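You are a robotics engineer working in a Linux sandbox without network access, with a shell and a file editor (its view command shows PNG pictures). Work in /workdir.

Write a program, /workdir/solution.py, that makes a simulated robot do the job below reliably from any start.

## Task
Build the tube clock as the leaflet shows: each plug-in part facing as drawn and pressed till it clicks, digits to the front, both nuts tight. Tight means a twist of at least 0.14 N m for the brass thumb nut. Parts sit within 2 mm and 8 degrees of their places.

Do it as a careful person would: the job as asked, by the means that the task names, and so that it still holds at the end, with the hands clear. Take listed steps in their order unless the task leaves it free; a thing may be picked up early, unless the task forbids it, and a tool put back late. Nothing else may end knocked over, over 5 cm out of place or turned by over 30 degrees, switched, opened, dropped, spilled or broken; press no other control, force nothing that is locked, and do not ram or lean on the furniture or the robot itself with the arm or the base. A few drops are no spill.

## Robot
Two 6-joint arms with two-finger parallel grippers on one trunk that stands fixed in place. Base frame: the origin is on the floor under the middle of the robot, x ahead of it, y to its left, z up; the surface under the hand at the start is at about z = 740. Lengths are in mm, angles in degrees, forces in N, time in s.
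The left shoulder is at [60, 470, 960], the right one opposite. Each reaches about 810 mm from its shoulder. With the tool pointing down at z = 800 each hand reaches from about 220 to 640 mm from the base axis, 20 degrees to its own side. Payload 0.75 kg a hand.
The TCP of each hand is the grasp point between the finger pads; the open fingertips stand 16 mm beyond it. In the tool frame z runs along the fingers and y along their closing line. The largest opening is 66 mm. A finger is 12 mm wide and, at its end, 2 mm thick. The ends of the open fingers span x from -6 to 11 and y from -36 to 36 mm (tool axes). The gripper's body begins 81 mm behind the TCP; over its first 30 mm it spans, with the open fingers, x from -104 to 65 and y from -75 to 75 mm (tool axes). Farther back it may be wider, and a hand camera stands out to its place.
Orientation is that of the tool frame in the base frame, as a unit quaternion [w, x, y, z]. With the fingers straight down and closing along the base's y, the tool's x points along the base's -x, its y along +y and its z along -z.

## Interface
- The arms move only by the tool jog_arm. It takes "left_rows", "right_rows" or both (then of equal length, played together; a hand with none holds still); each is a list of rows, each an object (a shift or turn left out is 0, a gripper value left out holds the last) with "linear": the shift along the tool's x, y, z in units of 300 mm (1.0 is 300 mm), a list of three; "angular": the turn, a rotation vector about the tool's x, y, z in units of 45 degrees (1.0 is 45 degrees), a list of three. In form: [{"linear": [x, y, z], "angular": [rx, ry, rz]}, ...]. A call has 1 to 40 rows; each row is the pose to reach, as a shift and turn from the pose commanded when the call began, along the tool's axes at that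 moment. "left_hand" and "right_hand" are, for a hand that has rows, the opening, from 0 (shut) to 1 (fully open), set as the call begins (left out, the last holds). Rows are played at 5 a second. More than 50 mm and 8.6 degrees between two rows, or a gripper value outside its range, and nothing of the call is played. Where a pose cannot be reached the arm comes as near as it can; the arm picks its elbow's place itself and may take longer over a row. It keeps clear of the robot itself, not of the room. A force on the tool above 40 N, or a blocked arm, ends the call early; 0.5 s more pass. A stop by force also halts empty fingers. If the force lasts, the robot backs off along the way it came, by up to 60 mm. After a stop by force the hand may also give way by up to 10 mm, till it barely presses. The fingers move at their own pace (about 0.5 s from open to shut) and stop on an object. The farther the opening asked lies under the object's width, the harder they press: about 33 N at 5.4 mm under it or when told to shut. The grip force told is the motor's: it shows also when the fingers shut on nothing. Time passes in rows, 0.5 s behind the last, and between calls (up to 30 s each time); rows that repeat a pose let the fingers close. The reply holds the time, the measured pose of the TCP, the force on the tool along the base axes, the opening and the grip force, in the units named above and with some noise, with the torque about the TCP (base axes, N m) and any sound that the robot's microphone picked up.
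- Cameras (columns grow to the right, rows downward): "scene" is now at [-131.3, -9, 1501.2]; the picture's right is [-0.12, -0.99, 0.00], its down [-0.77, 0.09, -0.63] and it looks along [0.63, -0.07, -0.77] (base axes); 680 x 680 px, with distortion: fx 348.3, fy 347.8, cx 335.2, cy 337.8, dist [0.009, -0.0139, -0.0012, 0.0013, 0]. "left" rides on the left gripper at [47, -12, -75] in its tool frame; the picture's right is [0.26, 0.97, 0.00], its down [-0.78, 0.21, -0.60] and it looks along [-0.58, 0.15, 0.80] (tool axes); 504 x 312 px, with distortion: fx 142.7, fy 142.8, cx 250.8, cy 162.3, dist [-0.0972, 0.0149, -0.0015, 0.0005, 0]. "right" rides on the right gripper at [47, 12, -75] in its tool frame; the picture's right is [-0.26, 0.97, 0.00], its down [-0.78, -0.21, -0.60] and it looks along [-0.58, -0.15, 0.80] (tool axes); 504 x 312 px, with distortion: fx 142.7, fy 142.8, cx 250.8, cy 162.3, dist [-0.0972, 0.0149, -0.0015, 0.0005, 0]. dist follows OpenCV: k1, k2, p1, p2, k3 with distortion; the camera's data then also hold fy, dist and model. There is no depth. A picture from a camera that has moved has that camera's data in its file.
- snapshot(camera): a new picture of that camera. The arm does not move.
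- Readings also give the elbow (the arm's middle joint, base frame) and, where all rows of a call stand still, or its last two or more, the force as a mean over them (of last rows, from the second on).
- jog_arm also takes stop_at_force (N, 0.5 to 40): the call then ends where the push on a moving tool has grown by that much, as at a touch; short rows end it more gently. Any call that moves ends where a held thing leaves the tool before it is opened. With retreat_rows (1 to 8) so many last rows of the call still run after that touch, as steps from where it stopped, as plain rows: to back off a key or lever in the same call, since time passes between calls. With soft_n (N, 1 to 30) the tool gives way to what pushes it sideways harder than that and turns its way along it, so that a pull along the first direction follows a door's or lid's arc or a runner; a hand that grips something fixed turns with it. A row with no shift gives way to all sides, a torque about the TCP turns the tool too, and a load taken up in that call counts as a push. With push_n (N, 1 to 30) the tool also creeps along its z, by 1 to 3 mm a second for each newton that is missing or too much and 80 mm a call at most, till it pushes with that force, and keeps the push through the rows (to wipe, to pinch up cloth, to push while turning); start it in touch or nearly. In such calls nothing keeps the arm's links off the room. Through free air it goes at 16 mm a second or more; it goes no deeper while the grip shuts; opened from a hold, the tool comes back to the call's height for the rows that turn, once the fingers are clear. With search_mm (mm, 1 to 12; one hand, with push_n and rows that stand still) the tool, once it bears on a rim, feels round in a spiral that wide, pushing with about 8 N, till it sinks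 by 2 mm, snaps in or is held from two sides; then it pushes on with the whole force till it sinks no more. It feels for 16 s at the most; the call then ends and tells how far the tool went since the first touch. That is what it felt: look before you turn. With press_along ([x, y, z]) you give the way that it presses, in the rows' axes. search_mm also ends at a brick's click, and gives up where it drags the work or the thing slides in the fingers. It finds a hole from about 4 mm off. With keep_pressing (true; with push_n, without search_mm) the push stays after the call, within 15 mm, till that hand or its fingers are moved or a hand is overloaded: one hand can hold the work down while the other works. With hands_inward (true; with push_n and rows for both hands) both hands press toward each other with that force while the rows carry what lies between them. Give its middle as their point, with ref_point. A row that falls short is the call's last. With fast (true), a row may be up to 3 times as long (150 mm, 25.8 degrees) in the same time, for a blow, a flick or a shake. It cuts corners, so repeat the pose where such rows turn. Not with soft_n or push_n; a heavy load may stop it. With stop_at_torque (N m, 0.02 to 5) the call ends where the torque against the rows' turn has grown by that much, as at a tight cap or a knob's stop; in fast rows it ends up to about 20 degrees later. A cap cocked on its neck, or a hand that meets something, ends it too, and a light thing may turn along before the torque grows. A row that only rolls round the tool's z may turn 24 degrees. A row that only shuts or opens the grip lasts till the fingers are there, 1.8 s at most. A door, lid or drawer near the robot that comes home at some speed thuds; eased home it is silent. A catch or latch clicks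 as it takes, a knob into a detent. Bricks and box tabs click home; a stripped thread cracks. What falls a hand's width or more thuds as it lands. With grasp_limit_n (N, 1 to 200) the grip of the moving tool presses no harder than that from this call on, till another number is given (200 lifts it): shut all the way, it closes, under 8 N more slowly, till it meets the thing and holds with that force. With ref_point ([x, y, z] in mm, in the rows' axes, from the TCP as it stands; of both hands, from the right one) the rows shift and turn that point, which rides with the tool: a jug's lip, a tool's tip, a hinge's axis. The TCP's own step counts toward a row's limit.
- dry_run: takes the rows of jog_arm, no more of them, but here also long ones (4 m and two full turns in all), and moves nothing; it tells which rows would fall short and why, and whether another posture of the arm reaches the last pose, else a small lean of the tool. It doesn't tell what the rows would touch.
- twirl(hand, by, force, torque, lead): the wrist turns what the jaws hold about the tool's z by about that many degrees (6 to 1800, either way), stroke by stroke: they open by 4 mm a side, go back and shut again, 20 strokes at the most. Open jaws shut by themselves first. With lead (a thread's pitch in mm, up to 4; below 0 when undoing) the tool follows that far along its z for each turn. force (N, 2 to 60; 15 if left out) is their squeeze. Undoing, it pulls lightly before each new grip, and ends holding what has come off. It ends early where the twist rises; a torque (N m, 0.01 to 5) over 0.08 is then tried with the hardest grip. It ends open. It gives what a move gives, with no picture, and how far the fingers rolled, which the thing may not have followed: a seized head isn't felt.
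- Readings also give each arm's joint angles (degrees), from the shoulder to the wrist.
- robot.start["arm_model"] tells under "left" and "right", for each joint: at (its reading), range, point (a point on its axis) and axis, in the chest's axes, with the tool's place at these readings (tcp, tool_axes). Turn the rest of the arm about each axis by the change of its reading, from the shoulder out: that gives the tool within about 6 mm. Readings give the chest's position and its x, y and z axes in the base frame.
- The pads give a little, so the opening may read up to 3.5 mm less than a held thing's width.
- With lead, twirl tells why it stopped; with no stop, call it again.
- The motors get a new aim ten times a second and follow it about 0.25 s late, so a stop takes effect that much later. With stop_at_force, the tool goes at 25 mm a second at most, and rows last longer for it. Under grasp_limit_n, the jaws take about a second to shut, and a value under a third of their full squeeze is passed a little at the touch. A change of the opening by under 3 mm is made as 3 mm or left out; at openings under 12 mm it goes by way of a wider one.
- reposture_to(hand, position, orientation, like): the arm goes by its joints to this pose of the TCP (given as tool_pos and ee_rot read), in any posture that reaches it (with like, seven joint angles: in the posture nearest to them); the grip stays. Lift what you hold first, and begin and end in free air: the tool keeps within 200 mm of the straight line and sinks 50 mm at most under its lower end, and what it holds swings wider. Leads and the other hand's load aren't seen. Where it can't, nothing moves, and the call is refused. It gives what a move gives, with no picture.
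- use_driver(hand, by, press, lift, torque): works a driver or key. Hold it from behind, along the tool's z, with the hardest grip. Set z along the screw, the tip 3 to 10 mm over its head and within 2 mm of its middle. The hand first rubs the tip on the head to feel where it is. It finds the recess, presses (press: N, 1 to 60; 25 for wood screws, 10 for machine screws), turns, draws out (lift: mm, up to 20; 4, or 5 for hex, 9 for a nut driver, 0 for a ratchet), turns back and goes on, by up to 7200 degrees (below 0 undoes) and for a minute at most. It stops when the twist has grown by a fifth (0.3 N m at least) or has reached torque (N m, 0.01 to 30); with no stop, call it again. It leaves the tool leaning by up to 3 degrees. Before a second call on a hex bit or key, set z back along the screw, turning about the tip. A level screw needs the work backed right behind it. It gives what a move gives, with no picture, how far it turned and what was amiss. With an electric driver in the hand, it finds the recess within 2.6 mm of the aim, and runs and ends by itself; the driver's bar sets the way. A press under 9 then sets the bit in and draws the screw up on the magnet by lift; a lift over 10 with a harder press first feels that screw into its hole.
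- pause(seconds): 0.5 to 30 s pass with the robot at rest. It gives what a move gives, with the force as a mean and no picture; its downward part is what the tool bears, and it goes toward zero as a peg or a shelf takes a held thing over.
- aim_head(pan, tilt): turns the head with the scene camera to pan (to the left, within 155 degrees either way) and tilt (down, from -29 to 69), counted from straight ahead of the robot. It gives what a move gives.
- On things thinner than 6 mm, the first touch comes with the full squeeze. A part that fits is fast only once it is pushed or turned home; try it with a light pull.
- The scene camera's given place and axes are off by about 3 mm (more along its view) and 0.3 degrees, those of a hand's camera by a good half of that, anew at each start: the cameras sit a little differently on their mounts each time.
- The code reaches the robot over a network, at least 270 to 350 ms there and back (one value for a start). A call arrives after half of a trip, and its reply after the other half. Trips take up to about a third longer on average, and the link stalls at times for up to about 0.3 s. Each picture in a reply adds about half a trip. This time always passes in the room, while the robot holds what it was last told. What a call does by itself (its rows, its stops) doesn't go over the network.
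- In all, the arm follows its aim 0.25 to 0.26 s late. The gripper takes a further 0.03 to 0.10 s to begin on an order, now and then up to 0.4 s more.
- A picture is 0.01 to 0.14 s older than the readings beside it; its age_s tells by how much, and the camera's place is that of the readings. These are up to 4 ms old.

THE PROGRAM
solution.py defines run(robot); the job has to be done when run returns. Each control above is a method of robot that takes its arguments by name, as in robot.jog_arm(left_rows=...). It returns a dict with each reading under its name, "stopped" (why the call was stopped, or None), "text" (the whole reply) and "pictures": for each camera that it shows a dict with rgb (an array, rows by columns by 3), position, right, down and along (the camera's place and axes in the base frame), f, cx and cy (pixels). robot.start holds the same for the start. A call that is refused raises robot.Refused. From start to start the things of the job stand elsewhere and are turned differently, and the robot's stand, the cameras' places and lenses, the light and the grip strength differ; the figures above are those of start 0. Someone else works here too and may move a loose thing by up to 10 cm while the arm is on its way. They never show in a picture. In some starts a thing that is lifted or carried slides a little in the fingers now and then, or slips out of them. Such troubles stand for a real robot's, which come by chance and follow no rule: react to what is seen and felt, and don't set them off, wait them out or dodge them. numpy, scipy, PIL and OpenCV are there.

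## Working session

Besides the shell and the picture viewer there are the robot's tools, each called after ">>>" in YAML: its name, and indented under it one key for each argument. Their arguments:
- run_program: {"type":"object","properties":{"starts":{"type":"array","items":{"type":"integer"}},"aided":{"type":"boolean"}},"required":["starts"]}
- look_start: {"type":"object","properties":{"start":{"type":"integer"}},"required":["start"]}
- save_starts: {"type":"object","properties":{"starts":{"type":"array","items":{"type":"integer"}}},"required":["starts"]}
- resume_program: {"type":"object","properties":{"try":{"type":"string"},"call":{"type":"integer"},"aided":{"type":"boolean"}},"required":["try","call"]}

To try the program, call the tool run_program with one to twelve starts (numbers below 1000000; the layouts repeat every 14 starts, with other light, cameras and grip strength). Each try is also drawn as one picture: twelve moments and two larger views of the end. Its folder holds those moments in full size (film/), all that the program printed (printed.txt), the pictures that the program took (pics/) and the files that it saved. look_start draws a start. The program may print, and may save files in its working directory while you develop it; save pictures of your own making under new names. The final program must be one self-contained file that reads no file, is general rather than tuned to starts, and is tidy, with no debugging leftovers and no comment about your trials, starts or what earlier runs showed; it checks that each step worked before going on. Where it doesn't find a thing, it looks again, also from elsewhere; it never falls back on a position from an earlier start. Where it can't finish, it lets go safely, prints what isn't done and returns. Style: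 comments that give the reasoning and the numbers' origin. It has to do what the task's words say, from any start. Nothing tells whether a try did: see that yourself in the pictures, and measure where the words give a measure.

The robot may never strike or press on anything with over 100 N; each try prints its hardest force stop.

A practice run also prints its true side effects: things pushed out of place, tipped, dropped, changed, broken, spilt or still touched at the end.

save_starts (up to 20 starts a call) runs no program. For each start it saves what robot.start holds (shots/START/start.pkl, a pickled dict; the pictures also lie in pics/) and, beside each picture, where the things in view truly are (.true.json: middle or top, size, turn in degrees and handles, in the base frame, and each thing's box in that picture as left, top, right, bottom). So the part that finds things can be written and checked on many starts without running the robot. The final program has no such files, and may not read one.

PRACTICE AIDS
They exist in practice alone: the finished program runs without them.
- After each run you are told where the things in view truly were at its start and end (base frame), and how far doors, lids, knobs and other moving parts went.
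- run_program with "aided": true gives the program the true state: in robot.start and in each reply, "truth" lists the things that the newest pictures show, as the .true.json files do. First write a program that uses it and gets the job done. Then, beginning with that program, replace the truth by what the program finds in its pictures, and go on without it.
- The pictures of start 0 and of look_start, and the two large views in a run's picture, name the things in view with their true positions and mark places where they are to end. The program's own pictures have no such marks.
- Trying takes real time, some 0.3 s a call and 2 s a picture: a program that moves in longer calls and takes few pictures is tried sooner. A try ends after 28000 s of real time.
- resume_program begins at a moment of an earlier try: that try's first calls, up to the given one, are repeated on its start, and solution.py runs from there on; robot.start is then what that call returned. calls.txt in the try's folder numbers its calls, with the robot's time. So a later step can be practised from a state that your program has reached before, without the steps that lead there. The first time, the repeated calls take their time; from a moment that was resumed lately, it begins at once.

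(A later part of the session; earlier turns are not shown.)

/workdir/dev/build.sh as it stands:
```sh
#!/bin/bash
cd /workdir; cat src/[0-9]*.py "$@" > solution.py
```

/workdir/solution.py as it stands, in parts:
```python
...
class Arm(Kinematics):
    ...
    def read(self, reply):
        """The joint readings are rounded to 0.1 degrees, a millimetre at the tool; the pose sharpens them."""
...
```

```bash
cd /workdir; cat dev/g.py; cat dev/common.py; cat dev/ed.py; cat dev/show.py
```

```text
# ---- dev harness
import time, pickle, os, sys, types, atexit, traceback, glob, copyreg
np.set_printoptions(suppress=True,precision=1,linewidth=200)
_out=open('out.txt','w'); _T0=time.process_time()
def _f(x):
    if isinstance(x,(float,np.floating)): return round(float(x),2)
    if isinstance(x,np.ndarray): return '['+' '.join(f'{v:.1f}' for v in x.ravel())+']'
    return x
def say(*a): print(*map(_f,a),file=_out,flush=True)
GRIPF={}; SHOTS=[]; MOVES=[]; TRUTH={}; NCALL=[0]; JOB=[None]
NAMES={'base':'clock base','plate':'gold cover plate','rack':'tube rack','chip':'controller chip','red module':'red power module','blue module':'blue timer module','buzzer':'round buzzer','sleeve':'black sleeve','nut':'brass thumb nut','tube':'digit tube'}
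_call=Link.call
def _logged(self,name,**kw):
    r=_call(self,name,**kw); NCALL[0]+=1
    if r.get('truth'): TRUTH['last']=r['truth']['things'] if isinstance(r['truth'],dict) else r['truth']
    GRIPF.update({s:r[s+'_grip_force'] for s in ('left','right') if s+'_grip_force' in r})
    if r.get('heard'): say('   HEARD',r['heard'],NCALL[0])
    extra=[l for l in r['text'].split('\n') if l.split(':')[0] not in r and 'joints allow' not in l and l.strip()]
    if name!='snapshot' and (extra or r['stopped'] or 'push_n' in kw): say('   call',NCALL[0],str(r['stopped'])[:64],str(extra)[:200] if extra else '',*[r[k] for k in r if 'since the first' in k])
    if name=='snapshot' and kw['camera']=='scene': SHOTS.append(dict(tag='scene',side='scene',picture={k:v for k,v in r['pictures']['scene'].items() if k!='rgb'},call=NCALL[0],truth=TRUTH.get('last')))
    return r
Link.call=_logged
_look=Arm.look
def _look2(self):
    s=_look(self)
    SHOTS.append(dict(tag=sys._getframe(1).f_code.co_name,side=self.side,camera=s.camera,joints=self.joints.copy(),opening=self.opening,mount=self.mount.copy(),blur=self.lens.blur,call=NCALL[0],truth=TRUTH.get('last'),held=self.held and (self.held.kind.name,self.hold.copy()),base=JOB[0].bench.base))
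    return s
Arm.look=_look2
_learn=Arm.learn
def _learn2(self,short,way,travel):
    MOVES.append((self.side,NCALL[0],self.joints.copy(),short.copy(),way.copy(),travel,self.sag.copy(),self.slack.copy(),self.opening,self.held and self.held.kind.name)); _learn(self,short,way,travel)
Arm.learn=_learn2
LAST={}
_fit=fit
def fit(*a,**k):
    m=_fit(*a,**k); LAST['m']=m; ALLM.append(m); del ALLM[:-6]; return m
ALLM=[]; SPOTS=[]
_spot=spot
def spot(*a,**k):
    r=_spot(*a,**k); SPOTS.append(r[0]); return r
def vs(name,F):
    if name not in KINDS or (name in LIES and 0):
        c=[t for t in TRUTH.get('last') or [] if t['name']==NAMES[name.split(' ',1)[1]]]
        if not c: return ''
        t=min(c,key=lambda t:norm(F[:2,3]-t['centre'][:2])); return f"err {_f(F[:2,3]-t['centre'][:2])} tilt {t.get('tilt')} z {t['foot_top_z']}"
    c=[t for t in TRUTH.get('last') or [] if t['name']==NAMES[name]]
    if not c: return ''
    h=KINDS[name].size[-1] if name!='base' else 49; mid=carry(F,(0,0,h/2)); t=min(c,key=lambda t:norm(mid-t['centre']))
    d=mid-t['centre']; d[2]=mid[2]-sum(t['foot_top_z'])/2
    return f"err {_f(d)}"+('' if KINDS[name].round else f" {wrap(yaw_of(F)-t['yaw'],180 if name=='rack' else 360):.1f}")+(f" tilt {t['tilt']}" if t.get('tilt') else '')
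def hook(cls,name,after=None,before=None):
    f=getattr(cls,name)
    def g(*a,**k):
        c=before(*a,**k) if before else None
        r=f(*a,**k)
        if after: after(r,c,*a,**k)
        return r
    setattr(cls,name,g)
def n_(): return f"#{len(SHOTS)-1}"
hook(Looking,'see_base',lambda r,c,j,arm,shot: (VERB or LAST['m'].score<.6 or norm(gap(j.bench.base,c)[:3])>2.5) and say('   base',n_(),LAST['m'].score,LAST['m'].shown,'moved',gap(j.bench.base,c)[[0,1,2,5]],vs('base',j.bench.base)),lambda j,arm,shot:j.bench.base)
def _ms(): return ' '.join('%.2f'%m.score for m in ALLM[-4:])
hook(Looking,'see_loose',lambda r,c,j,arm,t,s: say('   loose',n_(),t.kind.name,MER[-1] if MER else _ms(),'moved',gap(t.frame,c)[[0,1,5]],vs(t.kind.name,t.frame)),lambda j,arm,t,s:(ALLM.clear(),MER.clear(),t.frame)[2])
hook(Looking,'see_held',lambda r,c,j,arm,shot: say('   held',n_(),r,*(['moved',gap(arm.hold,c)] if arm.hold is not c else []),vs(arm.held.kind.name,arm.tool@arm.hold)),lambda j,arm,shot:arm.hold)
hook(Looking,'survey',lambda r,c,j: say('survey',n_(),'base',vs('base',j.bench.base),'|'.join(t.kind.name[:4]+' '+_vv(t) for t in j.bench.loose if not t.racked),'rack',j.bench.rack is not None and vs('rack',j.bench.rack)))
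def _vv(t):
    s=vs(t.kind.name,t.frame); return s.replace('err ','') if s else str(_f(t.frame[:2,3]))
hook(Looking,'hunt',lambda r,c,j,name: say('hunt found',n_(),[_vv(t) for t in j.bench.of_kind(name)]),lambda j,name:say('== hunt',name,NCALL[0]))
hook(Handling,'take',lambda r,c,j,t,*a,**k: r and say('  took',t.kind.name,'open',r[0].opening,'grip',GRIPF[r[0].side],'call',NCALL[0]))
hook(Looking,'face_tube',lambda r,c,j,t: say('  face',n_(),len(SHOTS)-c,'views',LAST['m'].score,vs('tube',t.frame)),lambda j,t:len(SHOTS))
hook(Arm,'press',lambda r,c,arm,F,*a,**k: say('   press',-F[2],'F',arm.force,'moved',gap(arm.tool,c)[:3],arm.held and 'z %.1f'%((inv(JOB[0].bench.base)@arm.tool@arm.hold)[2,3])),lambda arm,*a,**k:arm.tool)
hook(Looking,'see_rack',lambda r,c,j,arm,shot: (VERB or LAST['m'].score<.62) and say('   rack',n_(),LAST['m'].score,LAST['m'].shown,vs('rack',j.bench.rack),'z',j.bench.rack[2,3]-740))
hook(Looking,'learn_arm',lambda r,c,j,arm,v: say('learn',arm.side,len(arm.views),'blur',arm.lens.blur,'mount',arm.mount[:3,3]-arm.told_mount[:3,3],'off',arm.offsets,'stand',arm.stand,vs('base',j.bench.base)))
hook(Looking,'see_mounted',lambda r,c,j,arm,t: say('  mounted',n_(),t.kind.name,r[0],gap(r[1],t.frame),'true',vs(t.kind.name,j.bench.base@t.frame)))
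hook(Handling,'land',lambda r,c,j,arm,m,d: say('  land',np.array(m.aside),NCALL[0]-c,'calls depth',r,'at',m.feet(arm,arm.tool)[:,:2]),lambda *a:NCALL[0])
hook(Handling,'lower',lambda r,c,j,arm,m,d: say('  lower',d,'depth',m.depth(arm),'F',arm.force))
hook(Handling,'feel_table',lambda r,c,j,arm,t,g: say('   table',arm.side,t.frame[2,3]-c[2,3],vs(t.kind.name,t.frame)),lambda j,arm,t,g:t.frame)
hook(Looking,'see_gripped',lambda r,c,j,arm: say('   gripped',n_(),LAST['m'].score,'moved',gap(arm.hold,c)[[0,1,2,5]],'tip',carry(inv(arm.hold),PAD)[:,2].min(),vs(arm.held.kind.name,arm.tool@arm.hold)),lambda j,arm:arm.hold)
def nuts_(): return [(t['foot_top_z'][0],t['yaw']) for t in TRUTH.get('last') or [] if 'nut' in t['name']]
hook(Job,'run_down',lambda r,c,j,*a: say('  down',NCALL[0]-c,'calls',nuts_()),lambda *a:NCALL[0])
hook(Looking,'see_facing',lambda r,c,j,t: say('  facing',n_(),len(SHOTS)-c,'views',r,'true',vs('tube',j.bench.base@t.frame)),lambda j,t:len(SHOTS))
hook(Looking,'examine',lambda r,c,j,t: say('  examined',n_(),t.kind.name,t.frame[:2,3],vs(t.kind.name,t.frame)))
_rc=recognise; MER=[]
def recognise(shot,kind,*a,**k):
    r=_rc(shot,kind,*a,**k); MER.append('%.2f'%r[0])
    if sys._getframe(1).f_code.co_name in ('examine','<listcomp>') and a[1]==6: EXM.setdefault(kind,[]).append(r[0])
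    return r
EXM={}
_ex=Looking.examine
def _ex2(self,t):
    EXM.clear()
    try: return _ex(self,t)
    finally: say('  lies',n_(),' | '.join(k.name[:3]+' '+' '.join('%.2f'%v for v in V) for k,V in EXM.items()))
Looking.examine=_ex2
hook(Job,'align_tube',None,lambda j,t:(say('== align call',NCALL[0]),save(j)))
hook(Job,'tighten',lambda r,c,j,*a: say('  nuts',nuts_()))
def _rec(job):
    say('== recover call',NCALL[0],'last shot',n_(),'last scores',_ms()); say(*[l.strip()[19:] for l in EXC[-1].split('\n') if 'File' in l and not l.endswith('in g')][-5:]); save(job)
hook(Handling,'clear_hands',None,_rec)
EXC=['']
def _ti(self,*a): Exception.__init__(self,*a); EXC.append(''.join(traceback.format_stack()[:-1]))
Trouble.__init__=_ti
hook(Job,'prepare',None,lambda j:save(j))
_plan=plan
def plan(arms,thing,*a,**k):
    r=_plan(arms,thing,*a,**k)
    say('  plan',thing.kind.name,thing.frame[:2,3],yaw_of(thing.frame),*(['none'] if r is None else [r[0].side,'lean %.0f roll %.0f'%tuple(-np.degrees(np.arcsin(r[1].tool[2,:2]))),'w',r[1].width,'to',r[2][:2,3],'leeway',r[0].leeway(thing.frame@r[1].tool),r[0].leeway(r[2]@r[1].tool)])); return r
_print=print
def print(*a,**k):
    _print(*a,**k)
    if 'file' not in k: _print('>>',*a,'call',NCALL[0],'cpu',round(time.process_time()-_T0),file=_out,flush=True)
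VERB=False
def dump(): pickle.dump(SHOTS,open('log.pkl','wb')); pickle.dump(MOVES,open('moves.pkl','wb'))
class _P(pickle.Pickler):
    def persistent_id(self,o):
        if isinstance(o,Kind): return ('kind',o.part,LIES[o.part].index(o) if o.fallen else 0)
        if isinstance(o,Lens): return ('lens',[k for k,v in self.lenses.items() if v is o][0],o.blur)
        if o is self.robot: return ('robot',)
def save(job):
    dump()
    with open(f'state{NCALL[0]}.pkl','wb') as f:
        p=_P(f); p.robot=job.link.robot; p.lenses={a.side:a.lens for a in job.arms}|{'scene':job.bench.lens}; p.dump(job)
    if not os.path.exists('lenses.pkl'): pickle.dump({k:dict(rgb=np.zeros((v.height,v.width),bool),f=v.focus[0],fy=v.focus[1],cx=v.middle[0],cy=v.middle[1],dist=v.dist) for k,v in p.lenses.items()},open('lenses.pkl','wb'))
def restore(robot,run,call):
    d=glob.glob(f'/workdir/runs/{run}*/state{call}.pkl')[0]; L=pickle.load(open(os.path.dirname(d)+'/lenses.pkl','rb'))
    class U(pickle.Unpickler):
        def persistent_load(self,i):
            if i[0]=='kind': return LIES[i[1]][i[2]] if len(i)>2 and i[2] else KINDS[i[1]]
            if i[0]=='robot': return robot
            l=Lens(L[i[1]]); l.blur=i[2]; return l
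    NCALL[0]=call; return U(open(d,'rb')).load()
hook(Job,'mount',None,lambda j,name:(say('==',name,'call',NCALL[0]),save(j)))
hook(Job,'tighten',None,lambda j,*a:(say('== tighten call',NCALL[0]),save(j)))
hook(Job,'place_base',None,lambda j,*a:(say('== place_base call',NCALL[0]),save(j)))
_m=types.ModuleType('sol'); sys.modules['sol']=_m
for _k,_v in list(globals().items()):
    if isinstance(_v,type) and _v.__module__==__name__: _v.__module__='sol'; setattr(_m,_k,_v)
def run(robot):
    job=JOB[0]=restore(robot,*RESUME) if RESUME else Job(robot)
    try: main(job)
    except Exception: say(*[l for l in traceback.format_exc().split('\n') if 'File' in l and not l.endswith('in g')][-5:],traceback.format_exc().split('\n')[-2]); _print('FAILED')
    finally: dump()
RESUME=None
def main(job): finish(job)
import sys; sys.path.insert(0,'/workdir/dev')
from view import *
import glob,json,os
from scipy.spatial.transform import Rotation
for _f in sorted(glob.glob('/workdir/src/[0-9]*.py')): exec(compile(open(_f).read(),_f,'exec'))
np.set_printoptions(suppress=True,precision=2,linewidth=200)
def q2R(q): return Rotation.from_quat([q[1],q[2],q[3],q[0]]).as_matrix()
def campose(p):
    u,_,v=np.linalg.svd(np.stack([p['right'],p['down'],p['along']],1)); return pose(p['position'],u@v)
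def start(i): return pickle.load(open(f'/workdir/shots/{i}/start.pkl','rb'))
_S3=start(3); LENS={s:Lens(_S3['pictures'][s]) for s in ('left','right')}
def shot_of(d,lens=None):
    lens=lens or LENS[d['side']]
    return Shot(d['rgb'],lens,d['camera'],finger_mask(lens,d['mount'],d['opening']))
def crop(sh,p,r,size=240):
    c=sh.pixels(np.array(p,float)); k=size/(2*r*143/norm(np.array(p)-sh.camera[:3,3]))
    return cv2.warpAffine(sh.image,np.array([[k,0,size/2-k*c[0]],[0,k,size/2-k*c[1]]]),(size,size),flags=cv2.INTER_CUBIC)

def lenses(run):
    d=glob.glob(f'/workdir/runs/{run}*')[0]; L=pickle.load(open(d+'/lenses.pkl','rb')); out={}
    for k,v in L.items():
        if 'rgb' in v: out[k]=Lens(v)
        else: out[k]=Lens.__new__(Lens); out[k].__dict__.update(v)
    return out
def shots(run):
    S=load(run); L=lenses(run)
    for d in S:
        if d['side']!='scene':
            L[d['side']].blur=d['blur']; d['lens']=L[d['side']]
    return S
def shot_of(d,lens=None):
    lens=lens or d.get('lens') or LENS[d['side']]
    return Shot(d['rgb'],lens,d['camera'],finger_mask(lens,d['mount'],d['opening']))

def state(run,call):
    d=glob.glob(f'/workdir/runs/{run}*')[0]; L=lenses(run); G=globals()
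    class U(pickle.Unpickler):
        def find_class(self,m,n): return G[n] if m=='sol' else super().find_class(m,n)
        def persistent_load(self,i):
            if i[0]=='kind': return LIES[i[1]][i[2]] if len(i)>2 and i[2] else KINDS[i[1]]
            if i[0]=='robot': return None
            L[i[1]].blur=i[2]; return L[i[1]]
    return U(open(f'{d}/state{call}.pkl','rb')).load()
def states(run): return sorted(int(f.split('state')[-1][:-4]) for f in glob.glob(f'/workdir/runs/{run}*/state*.pkl'))
NAMES={'base':'clock base','plate':'gold cover plate','rack':'tube rack','chip':'controller chip','red module':'red power module','blue module':'blue timer module','buzzer':'round buzzer','sleeve':'black sleeve','nut':'brass thumb nut','tube':'digit tube'}
def true(d,name): return [t for t in d['truth'] or [] if t['name']==NAMES[name]]
def trio(m,k=3): return [up(m.image,k),up(m.drawn,k),up(128+3*m.error,k)]
def sub(f,a,b,n=1):
    f='/workdir/src/'+f if '/' not in f else f
    s=open(f).read(); assert s.count(a)>=1,(f,a); assert n!=1 or s.count(a)==1,(f,a,s.count(a)); open(f,'w').write(s.replace(a,b))
def cut(f,a,b,new):
    f='/workdir/src/'+f if '/' not in f else f
    s=open(f).read(); assert s.count(a)==1,(f,a,s.count(a)); i=s.index(a); j=len(s) if b is None else s.index(b,i); open(f,'w').write(s[:i]+new+s[j:])
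from common import *
# usage: show.py run cols scale idx...   (crop round the fingertips; scale<=1.5 shows whole pictures)
S=load(sys.argv[1]); cols=int(sys.argv[2]); k=float(sys.argv[3]); idx=[int(i) for i in sys.argv[4:]] or [i for i in range(len(S)) if S[i]['side']!='scene']
ims=[]
for i in idx:
    d=S[i]
    if d['side']=='scene' or k<=1.5: ims.append(up(d['rgb'],k)); continue
    c=LENS[d['side']].pixels(carry(inv(d['mount']),np.array([4.,0,18])))
    w,h=170,130; x0,y0=int(c[0]-w/2),int(c[1]-h*.55)
    ims.append(up(d['rgb'][y0:y0+h,x0:x0+w],k))
sheet(ims,cols,'/workdir/v/a.png',[f"{i} {S[i]['tag']}" for i in idx])
```

```bash
cd /workdir; cp dev/x.py dev/x_047.py; : > dev/x.py; dev/build.sh dev/g.py; python -c "import ast;ast.parse(open('solution.py').read())"
```

```text
(no output)
```

>>> run_program:
  starts: [23,15]
  aided: true

```text
start 23: the program ran to its end; ended at 1130 s after 369 calls; force stops 0; side effects: none; picture: runs/048_start23/film.png
truly, at the start (base frame, mm): clock base middle [319.0, -158.0, 764.0], turned -97.0 degrees; gold cover plate middle [591.0, 47.0, 753.0], turned -91.0 degrees; black sleeve middle [444.0, -260.0, 749.0], turned -166.0 degrees; black sleeve middle [409.0, -56.0, 749.0], turned -157.0 degrees; controller chip middle [451.0, 43.0, 744.0], turned 75.0 degrees; red power module middle [472.0, -114.0, 748.0], turned -15.0 degrees; blue timer module middle [653.0, -415.0, 746.0], turned 104.0 degrees; brass thumb nut middle [563.0, -254.0, 746.0], turned -18.0 degrees; brass thumb nut middle [659.0, -135.0, 746.0], turned -87.0 degrees; digit tube middle [400.0, 260.0, 778.0], turned -77.0 degrees; digit tube middle [404.0, 214.0, 778.0], turned -99.0 degrees; digit tube middle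 [408.0, 168.0, 778.0], turned -60.0 degrees; digit tube middle [451.0, 265.0, 778.0], turned -90.0 degrees; digit tube middle [456.0, 219.0, 778.0], turned -73.0 degrees; digit tube middle [460.0, 173.0, 778.0], turned -113.0 degrees; tube rack middle [430.0, 216.0, 748.0], turned -85.0 degrees
truly, at the end (base frame, mm): clock base middle [294.0, -29.0, 764.0], turned -89.0 degrees; gold cover plate middle [591.0, 47.0, 753.0], turned -91.0 degrees; black sleeve middle [444.0, -260.0, 749.0], turned -166.0 degrees; black sleeve middle [409.0, -56.0, 749.0], turned -157.0 degrees; controller chip middle [304.0, 251.0, 744.0], turned 75.0 degrees; red power module middle [472.0, -114.0, 748.0], turned -15.0 degrees; blue timer module middle [653.0, -415.0, 746.0], turned 104.0 degrees; round buzzer middle [517.0, -122.0, 746.0], turned -25.0 degrees; brass thumb nut middle [563.0, -254.0, 746.0], turned -18.0 degrees; brass thumb nut middle [659.0, -135.0, 746.0], turned -87.0 degrees; digit tube middle [400.0, 260.0, 778.0], turned -77.0 degrees; digit tube middle [404.0, 214.0, 778.0], turned -99.0 degrees; digit tube middle [408.0, 168.0, 778.0], turned -60.0 degrees; digit tube middle [451.0, 265.0, 778.0], turned -90.0 degrees; digit tube middle [456.0, 219.0, 778.0], turned -73.0 degrees; digit tube middle [460.0, 173.0, 778.0], turned -113.0 degrees
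Trouble: the chip does not go into its place.
Trouble: the chip is no longer in the hand.
Trouble: the left hand has met something.
Trouble: the left hand has met something.
Trouble: no chip lies there.
Trouble: no chip lies there.
Trouble: no chip lies there.
Trouble: no chip lies there.
Trouble: no chip lies there.
Trouble: no chip lies there.
Trouble: the fallen chip is out of reach.
Trouble: the fallen chip is out of reach.
Not done: 1 x chip, 1 x red module, 1 x blue module, 1 x buzzer, 2 x sleeve, 1 x plate, 2 x nut, 6 x tube.

start 15: the program ran to its end; ended at 1499 s after 576 calls; force stops 0; side effects: kp leaflet was pushed out of place; picture: runs/048_start15/film.png
truly, at the start (base frame, mm): clock base middle [426.0, -153.0, 764.0], turned 174.0 degrees; gold cover plate middle [624.0, 43.0, 753.0], turned -94.0 degrees; black sleeve middle [566.0, -166.0, 749.0], turned 168.0 degrees; black sleeve middle [315.0, -241.0, 749.0], turned -10.0 degrees; controller chip middle [606.0, -303.0, 744.0], turned 158.0 degrees; red power module middle [535.0, -29.0, 748.0], turned 82.0 degrees; blue timer module middle [738.0, -293.0, 746.0], turned 67.0 degrees; round buzzer middle [463.0, -72.0, 746.0], turned -28.0 degrees; brass thumb nut middle [582.0, -234.0, 746.0], turned 48.0 degrees; brass thumb nut middle [655.0, -287.0, 746.0], turned 168.0 degrees; digit tube middle [412.0, 138.0, 778.0], turned -70.0 degrees; digit tube middle [422.0, 93.0, 778.0], turned -92.0 degrees; digit tube middle [432.0, 48.0, 778.0], turned -53.0 degrees; digit tube middle [463.0, 149.0, 778.0], turned -83.0 degrees; digit tube middle [473.0, 104.0, 778.0], turned -66.0 degrees; digit tube middle [483.0, 59.0, 778.0], turned -106.0 degrees
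truly, at the end (base frame, mm): clock base middle [302.0, -16.0, 764.0], turned -90.0 degrees; gold cover plate middle [624.0, 43.0, 753.0], turned -94.0 degrees; black sleeve middle [306.0, 81.0, 767.0], turned -161.0 degrees; black sleeve middle [315.0, -241.0, 749.0], turned -10.0 degrees; controller chip middle [319.0, 39.0, 762.0], turned -90.0 degrees; red power module middle [319.0, -14.0, 766.0], turned -90.0 degrees; blue timer module middle [319.0, -56.0, 764.0], turned -90.0 degrees; round buzzer middle [319.0, -86.0, 764.0], turned -14.0 degrees; brass thumb nut middle [582.0, -234.0, 746.0], turned 48.0 degrees; brass thumb nut middle [655.0, -287.0, 746.0], turned 168.0 degrees; digit tube middle [412.0, 138.0, 778.0], turned -70.0 degrees; digit tube middle [422.0, 93.0, 778.0], turned -92.0 degrees; digit tube middle [432.0, 48.0, 778.0], turned -53.0 degrees; digit tube middle [463.0, 149.0, 778.0], turned -83.0 degrees; digit tube middle [473.0, 104.0, 778.0], turned -66.0 degrees; digit tube middle [483.0, 59.0, 778.0], turned -106.0 degrees
Trouble: the base is no longer in the hand.
Trouble: the base is no longer in the hand.
Trouble: the base is no longer in the hand.
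chip: in place
red module: in place
blue module: in place
buzzer: in place
Trouble: the right hand has met something.
sleeve: in place
Trouble: the right hand has met something.
Trouble: the right hand has met something.
Trouble: no sleeve lies there.
Trouble: no sleeve lies there.
Trouble: no sleeve lies there.
Trouble: no sleeve lies there.
Trouble: no sleeve lies there.
Trouble: the right hand has met something.
Trouble: no sleeve lies there.
Trouble: no sleeve lies there.
Trouble: no sleeve lies there.
Trouble: the right hand has met something.
Not done: 1 x sleeve, 1 x plate, 2 x nut, 6 x tube.
```

```bash
cd /workdir; cut -c1-260 runs/048_start23/out.txt | head -120
```

```text
survey #0 base err [6.0 -1.1 0.0] 0.6 plat [4.0 1.1 0.0] 0.6|slee [4.8 -0.7 0.0]|slee [8.9 -2.1 0.0]|nut [6.6 0.2 0.0]|nut [9.1 2.4 -0.0]|blue [10.7 -1.0 -0.5] -14.0|red  [8.9 -0.2 0.0] -5.0|chip [4.2 -1.9 -0.0] -3.0|buzz [524.9 -122.5] rack 
learn right 7 blur 0.65 mount [-1.5 1.1 1.9] off [-1.4 -0.3 0.4 3.7 -0.2 -0.6] stand [1.9 -0.9 0.0] err [1.6 1.0 0.0] 0.3
== place_base call 18
  plan base [320.6 -157.0] -96.72 right lean -0 roll -0 w 19 to [300.0 -20.0] leeway 37.48 23.47
   loose #8 base 0.92 moved [-0.2 0.1 -0.1] err [1.5 1.1 0.0] 0.2
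   loose #9 base 0.89 moved [0.0 0.2 -0.0] err [1.5 1.3 0.0] 0.2
   gripped #10 0.84 moved [-0.1 -0.1 -0.1 -0.2] tip 19.64 err [1.7 1.4 0.1] 0.4
  took base open 17.3 grip 33.0 call 31
   held #11 0.88 moved [0.1 0.1 -0.4 0.1 -0.2 0.1] err [1.3 0.3 0.3] 0.4 tilt 1
survey #12 base err [0.3 0.5 0.0] 0.6 plat [-0.5 3.2 0.0] 0.6|slee [0.5 1.5 0.0]|slee [4.6 0.1 0.0]|nut [2.2 2.3 0.0]|nut [4.7 4.5 -0.0]|blue [6.3 1.1 -0.5] -14.0|red  [4.5 1.9 0.0] -5.0|chip [-0.2 0.3 -0.0] -3.0|buzz [520.5 -120.3] rack 
learn right 10 blur 0.65 mount [-1.5 1.0 2.0] off [-1.2 -0.2 0.3 3.7 -0.1 -0.6] stand [1.9 -1.3 0.0] err [0.9 1.0 0.0] 0.4
learn left 7 blur 0.65 mount [0.9 1.0 0.3] off [-0.7 0.2 -0.1 3.0 0.4 0.9] stand [-0.1 -1.2 0.0] err [0.9 1.7 0.0] 0.4
== chip call 66
  plan chip [451.4 44.5] 72.0 left lean -0 roll -0 w 16 to [314.6 36.8] leeway 7.23 24.59
   loose #23 chip 0.78 moved [-0.2 0.4 2.6] err [0.2 1.9 -0.0] -0.4
   loose #24 chip 0.83 moved [-0.1 0.5 1.2] err [0.1 2.5 -0.0] 0.9
   table left 1.74 err [0.1 1.7 1.7] 0.9
   gripped #25 0.72 moved [1.1 -0.2 0.0 0.2] tip 3.24 err [0.2 0.5 1.7] 0.7
  took chip open 14.4 grip 33.1 call 79
   held #26 0.88 err [-0.1 4.4 2.1] 0.4 tilt 1
   held #27 0.76 moved [-1.1 -0.6 -2.9 0.1 -4.3 0.1] err [-0.5 3.2 5.1] 0.5
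  land [0.0 0.0] 2 calls depth -1.98 at [1.5 1.0]
  land [0.0 0.0] 11 calls depth -0.04 at [0.2 0.3]
   press 4.0 F [-1.8 2.1 4.3] moved [-0.0 -0.1 0.0] z 21.1
  land [0.0 0.0] 3 calls depth 0.76 at [-0.6 0.0]
   press 4.0 F [-0.5 2.2 7.2] moved [0.0 -0.0 0.0] z 20.3
   held #28 0.72 moved [1.1 0.3 0.7 0.1 -0.3 -0.1] err [-0.1 3.8 1.5] -0.2 tilt 3
   base #28 0.85 0.61 moved [-2.7 0.7 -0.2 1.2] err [-0.0 2.7 0.0] -0.4
  land [0.6 0.0] 2 calls depth 0.84 at [1.9 -0.7]
   press 4.0 F [-1.8 2.1 6.8] moved [0.0 0.0 -0.0] z 20.1
  land [-0.6 0.0] 17 calls depth 0.54 at [1.8 -0.8]
   press 4.0 F [2.3 -2.9 8.0] moved [0.0 -0.2 -0.3] z 20.2
   held #29 0.68 moved [-0.4 0.1 -0.0 -0.0 -1.8 0.0] err [0.4 1.9 0.7] -0.4 tilt 6
   base #29 0.84 0.62 moved [0.2 -3.2 0.2 -0.0] err [1.2 1.6 0.2] 0.5
  land [0.0 0.6] 7 calls depth -1.92 at [1.0 0.7]
   press 4.0 F [1.4 -2.4 5.8] moved [-0.1 0.0 -0.0] z 22.9
  land [0.0 -0.6] 6 calls depth 0.91 at [0.1 -0.1]
   press 4.0 F [-0.7 1.3 4.2] moved [-0.0 0.0 0.0] z 20.1
   held #30 0.63 moved [0.0 -0.0 0.0 -0.0 0.3 0.0] err [0.6 3.5 0.7] 0.4 tilt 4
  land [0.0 0.0] 3 calls depth 0.81 at [0.1 -0.5]
   press 4.0 F [-0.5 -0.5 4.7] moved [0.0 -0.2 -0.2] z 20.0
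  land [1.1 0.0] 8 calls depth 0.73 at [0.2 -0.2]
   press 4.0 F [-0.8 0.7 4.1] moved [-0.0 0.0 0.0] z 20.3
   held #31 0.62 moved [0.1 0.1 -0.1 -0.1 -0.0 0.0] err [0.4 3.6 0.9] 0.3 tilt 4
  land [-1.1 0.0] 7 calls depth 0.65 at [0.1 -0.5]
   press 4.0 F [2.0 -1.6 4.2] moved [0.1 -0.0 -0.1] z 20.3
  land [0.6 0.6] 15 calls depth 0.66 at [0.3 -0.5]
   press 4.0 F [0.1 -1.3 4.9] moved [-0.0 0.1 -0.3] z 20.1
   held #32 0.59 moved [-0.1 -0.1 -0.2 0.0 -0.5 -0.0] err [0.1 2.5 1.0] 0.2 tilt 4
  land [-0.6 -0.6] 11 calls depth 0.62 at [0.4 0.3]
   press 4.0 F [-1.0 1.4 4.3] moved [-0.0 -0.1 -0.2] z 20.2
  land [0.6 -0.6] 6 calls depth 0.75 at [-0.2 0.1]
   press 4.0 F [-1.8 2.0 4.6] moved [-0.1 0.0 0.0] z 20.3
   held #33 0.6 moved [0.5 0.1 -0.2 -0.0 1.2 -0.0] err [0.2 3.2 1.0] 0.1 tilt 3
  land [-0.6 0.6] 8 calls depth 0.03 at [0.3 -0.3]
   press 4.0 F [1.0 -2.9 4.6] moved [-0.1 0.3 -0.6] z 20.4
  land [0.0 0.0] 4 calls depth 0.18 at [0.5 0.0]
   press 4.0 F [-0.2 -0.4 3.6] moved [0.0 0.1 0.0] z 20.8
>> Trouble: the chip does not go into its place. call 226 cpu 77
== recover call 226 last shot #33 last scores 0.59 0.85 0.60 0.84
 line 2404, in build  line 2289, in mount  line 2237, in plug_in  line 2214, in set_module  line 1981, in pecks
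   HEARD thud 229
   call 229 stopped in row 11 (left hand): the held thing left the tool; the 
>> Trouble: the chip is no longer in the hand. call 229 cpu 78
== recover call 229 last shot #33 last scores 0.59 0.85 0.60 0.84
 line 2094, in put_back  line 1563, in head_pictures  line 1557, in park  line 1543, in fly  line 1552, in check_hold
survey #34 base err [1.0 1.6 0.0] 0.0 plat [0.1 4.5 0.0] 0.6|slee [1.0 2.7 0.0]|slee [5.1 1.3 0.0]|nut [2.8 3.6 0.0]|nut [5.3 5.7 -0.0]|blue [6.9 2.4 -0.5] -14.0|red  [5.1 3.2 0.0] -5.0|chip [-1.8 2.5 0.0] 177.0 tilt 180|buzz [521.0 -119.1] rack 
== chip call 233
  examined #37 upturned chip [302.7 252.2] err [-1.3 1.2] tilt 180 z [740.0, 748.0]
  lies #37 chi 0.18 0.22 0.23 | upt 0.69 0.88 0.83 | fal 0.37 0.33 0.36 | fal 0.43 0.26 0.36
  plan upturned chip [302.7 252.2] -105.19 none
  plan upturned chip [302.7 252.2] -105.19 left lean -0 roll -0 w 36 to [340.0 200.0] leeway 24.26 32.81
   loose #38 upturned chip 0.81 moved [-0.4 0.6 -0.2] err [-1.7 1.8] tilt 180 z [740.0, 748.0]
   loose #39 upturned chip 0.80 moved [1.2 0.1 0.4] err [-0.5 1.9] tilt 180 z [740.0, 748.0]
   call 246 stopped in row 8 (left hand): the force on the tool changed by a 
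>> Trouble: the left hand has met something. call 246 cpu 112
== recover call 246 last shot #39 last scores 0.82 0.82 0.83
 line 1888, in take  line 1930, in close_on  line 1921, in feel_table  line 1002, in move  line 965, in follow
survey #40 base err [0.9 1.6 0.0] 0.0 plat [0.2 4.5 0.0] 0.5|slee [1.0 2.7 0.0]|slee [5.1 1.3 0.0]|nut [2.8 3.6 0.0]|nut [5.3 5.7 -0.0]|blue [6.9 2.4 -0.5] -14.0|red  [5.1 3.2 0.0] -5.0|buzz [521.0 -119.1]|chip [-5.1 -0.5 0.0] -3.0 tilt 180 rack 
== chip call 250
  examined #43 upturned chip [302.1 251.9] err [-1.9 0.9] tilt 180 z [740.0, 748.0]
  lies #43 chi 0.15 0.21 0.26 | upt 0.82 0.89 0.85 | fal 0.27 0.18 0.42 | fal -0.10 0.19 0.17
  plan upturned chip [302.1 251.9] 74.11 none
  plan upturned chip [302.1 251.9] 74.11 left lean 5 roll -0 w 36 to [290.0 175.0] leeway 18.96 32.06
   loose #44 upturned chip 0.88 moved [0.4 0.7 0.6] err [-1.5 1.6] tilt 180 z [740.0, 748.0]
   loose #45 upturned chip 0.78 moved [0.6 -0.1 0.2] err [-0.9 1.5] tilt 180 z [740.0, 748.0]
   call 263 stopped in row 7 (left hand): the force on the tool changed by a 
>> Trouble: the left hand has met something. call 263 cpu 139
== recover call 263 last shot #45 last scores 0.82 0.82 0.82
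 line 1888, in take  line 1930, in close_on  line 1921, in feel_table  line 1002, in move  line 965, in follow
survey #46 base err [0.9 1.6 0.0] -0.0 plat [0.2 4.5 0.0] 0.6|slee [1.0 2.7 0.0]|slee [5.1 1.3 0.0]|nut [2.8 3.6 0.0]|nut [5.3 5.7 -0.0]|blue [6.9 2.4 -0.5] -14.0|red  [5.1 3.2 0.0] -5.0|buzz [521.0 -119.1]|chip [-5.1 -0.5 0.0] -3.0 tilt 180 rack 
== chip call 267
  lies #49 chi 0.03 0.26 0.28 | upt 0.66 0.85 0.00 | fal 0.55 0.23 0.45 | fal -0.86 0.21 0.26
>> Trouble: no chip lies there. call 274 cpu 158
== recover call 274 last shot #49 last scores 0.48 -0.03 0.02 0.51
 line 2177, in fetch  line 2168, in check_lie  line 2078, in stand_up  line 2528, in _ex2  line 1722, in examine
survey #50 base err [0.9 1.6 0.0] 0.0 plat [0.2 4.5 0.0] 0.5|slee [1.0 2.7 0.0]|slee [5.1 1.3 0.0]|nut [2.8 3.6 0.0]|nut [5.3 5.7 -0.0]|blue [6.9 2.4 -0.5] -14.0|red  [5.1 3.2 0.0] -5.0|buzz [521.0 -119.1]|chip [20.6 -143.4 0.0] -75.0 tilt 180 rack 
== chip call 278
  lies #53 chi 0.33 -1.14 0.68 | upt 0.20 0.01 0.72 | fal 0.76 -0.52 0.67 | fal 0.76 -0.52 0.68
>> Trouble: no chip lies there. call 287 cpu 180
== recover call 287 last shot #53 last scores 0.16 0.82 0.27 0.81
 line 2177, in fetch  line 2168, in check_lie  line 2078, in stand_up  line 2528, in _ex2  line 1722, in examine
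survey #54 base err [0.9 1.6 0.0] 0.0 plat [0.1 4.5 0.0] 0.6|slee [1.0 2.7 0.0]|slee [5.1 1.3 0.0]|nut [2.8 3.6 0.0]|nut [5.3 5.7 -0.0]|blue [6.9 2.4 -0.5] -14.0|red  [5.1 3.2 0.0] -5.0|buzz [521.0 -119.1]|chip [-20.6 -114.9 0.0] -75.0 tilt 180 rack 
== chip call 291
  lies #57 chi 0.00 0.00 0.00 | upt 0.00 0.00 0.00 | fal 0.00 0.00 0.00 | fal 0.00 0.00 0.00
>> Trouble: no chip lies there. call 299 cpu 197
== recover call 299 last shot #57 last scores -0.40 0.04 0.39 0.27
 line 2177, in fetch  line 2168, in check_lie  line 2078, in stand_up  line 2528, in _ex2  line 1722, in examine
survey #58 base err [0.9 1.6 0.0] 0.0 plat [0.2 4.5 0.0] 0.6|slee [1.0 2.7 0.0]|slee [5.1 1.3 0.0]|nut [2.8 3.6 0.0]|nut [5.3 5.7 -0.0]|blue [6.9 2.4 -0.5] -14.0|red  [5.1 3.2 0.0] -5.0|buzz [521.0 -119.1]|chip [-26.3 -39.3 0.0] -75.0 tilt 180 rack 
== chip call 303
  lies #61 chi -1.64 0.00 -1.25 | upt 0.00 0.00 0.00 | fal -1.05 -0.27 -0.80 | fal -1.04 -0.27 -0.78
>> Trouble: no chip lies there. call 310 cpu 219
== recover call 310 last shot #61 last scores 0.44 0.15 0.26 0.17
 line 2177, in fetch  line 2168, in check_lie  line 2078, in stand_up  line 2528, in _ex2  line 1722, in examine
survey #62 base err [0.9 1.6 0.0] 0.0 plat [0.2 4.5 0.0] 0.5|slee [1.0 2.7 0.0]|slee [5.1 1.3 0.0]|nut [2.8 3.6 0.0]|nut [5.3 5.7 -0.0]|blue [6.9 2.4 -0.5] -14.0|red  [5.1 3.2 0.0] -5.0|buzz [4.0 2.9 -0.0]|chip [21.3 -56.7 0.0] -75.0 tilt 180 rack 
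== chip call 314
  lies #65 chi 0.00 0.00 0.00 | upt 0.00 0.00 0.00 | fal 0.00 0.00 0.00 | fal 0.00 0.00 0.00
>> Trouble: no chip lies there. call 324 cpu 242
== recover call 324 last shot #65 last scores -0.67 -0.19 -0.68 -0.79
 line 2177, in fetch  line 2168, in check_lie  line 2078, in stand_up  line 2528, in _ex2  line 1722, in examine
```

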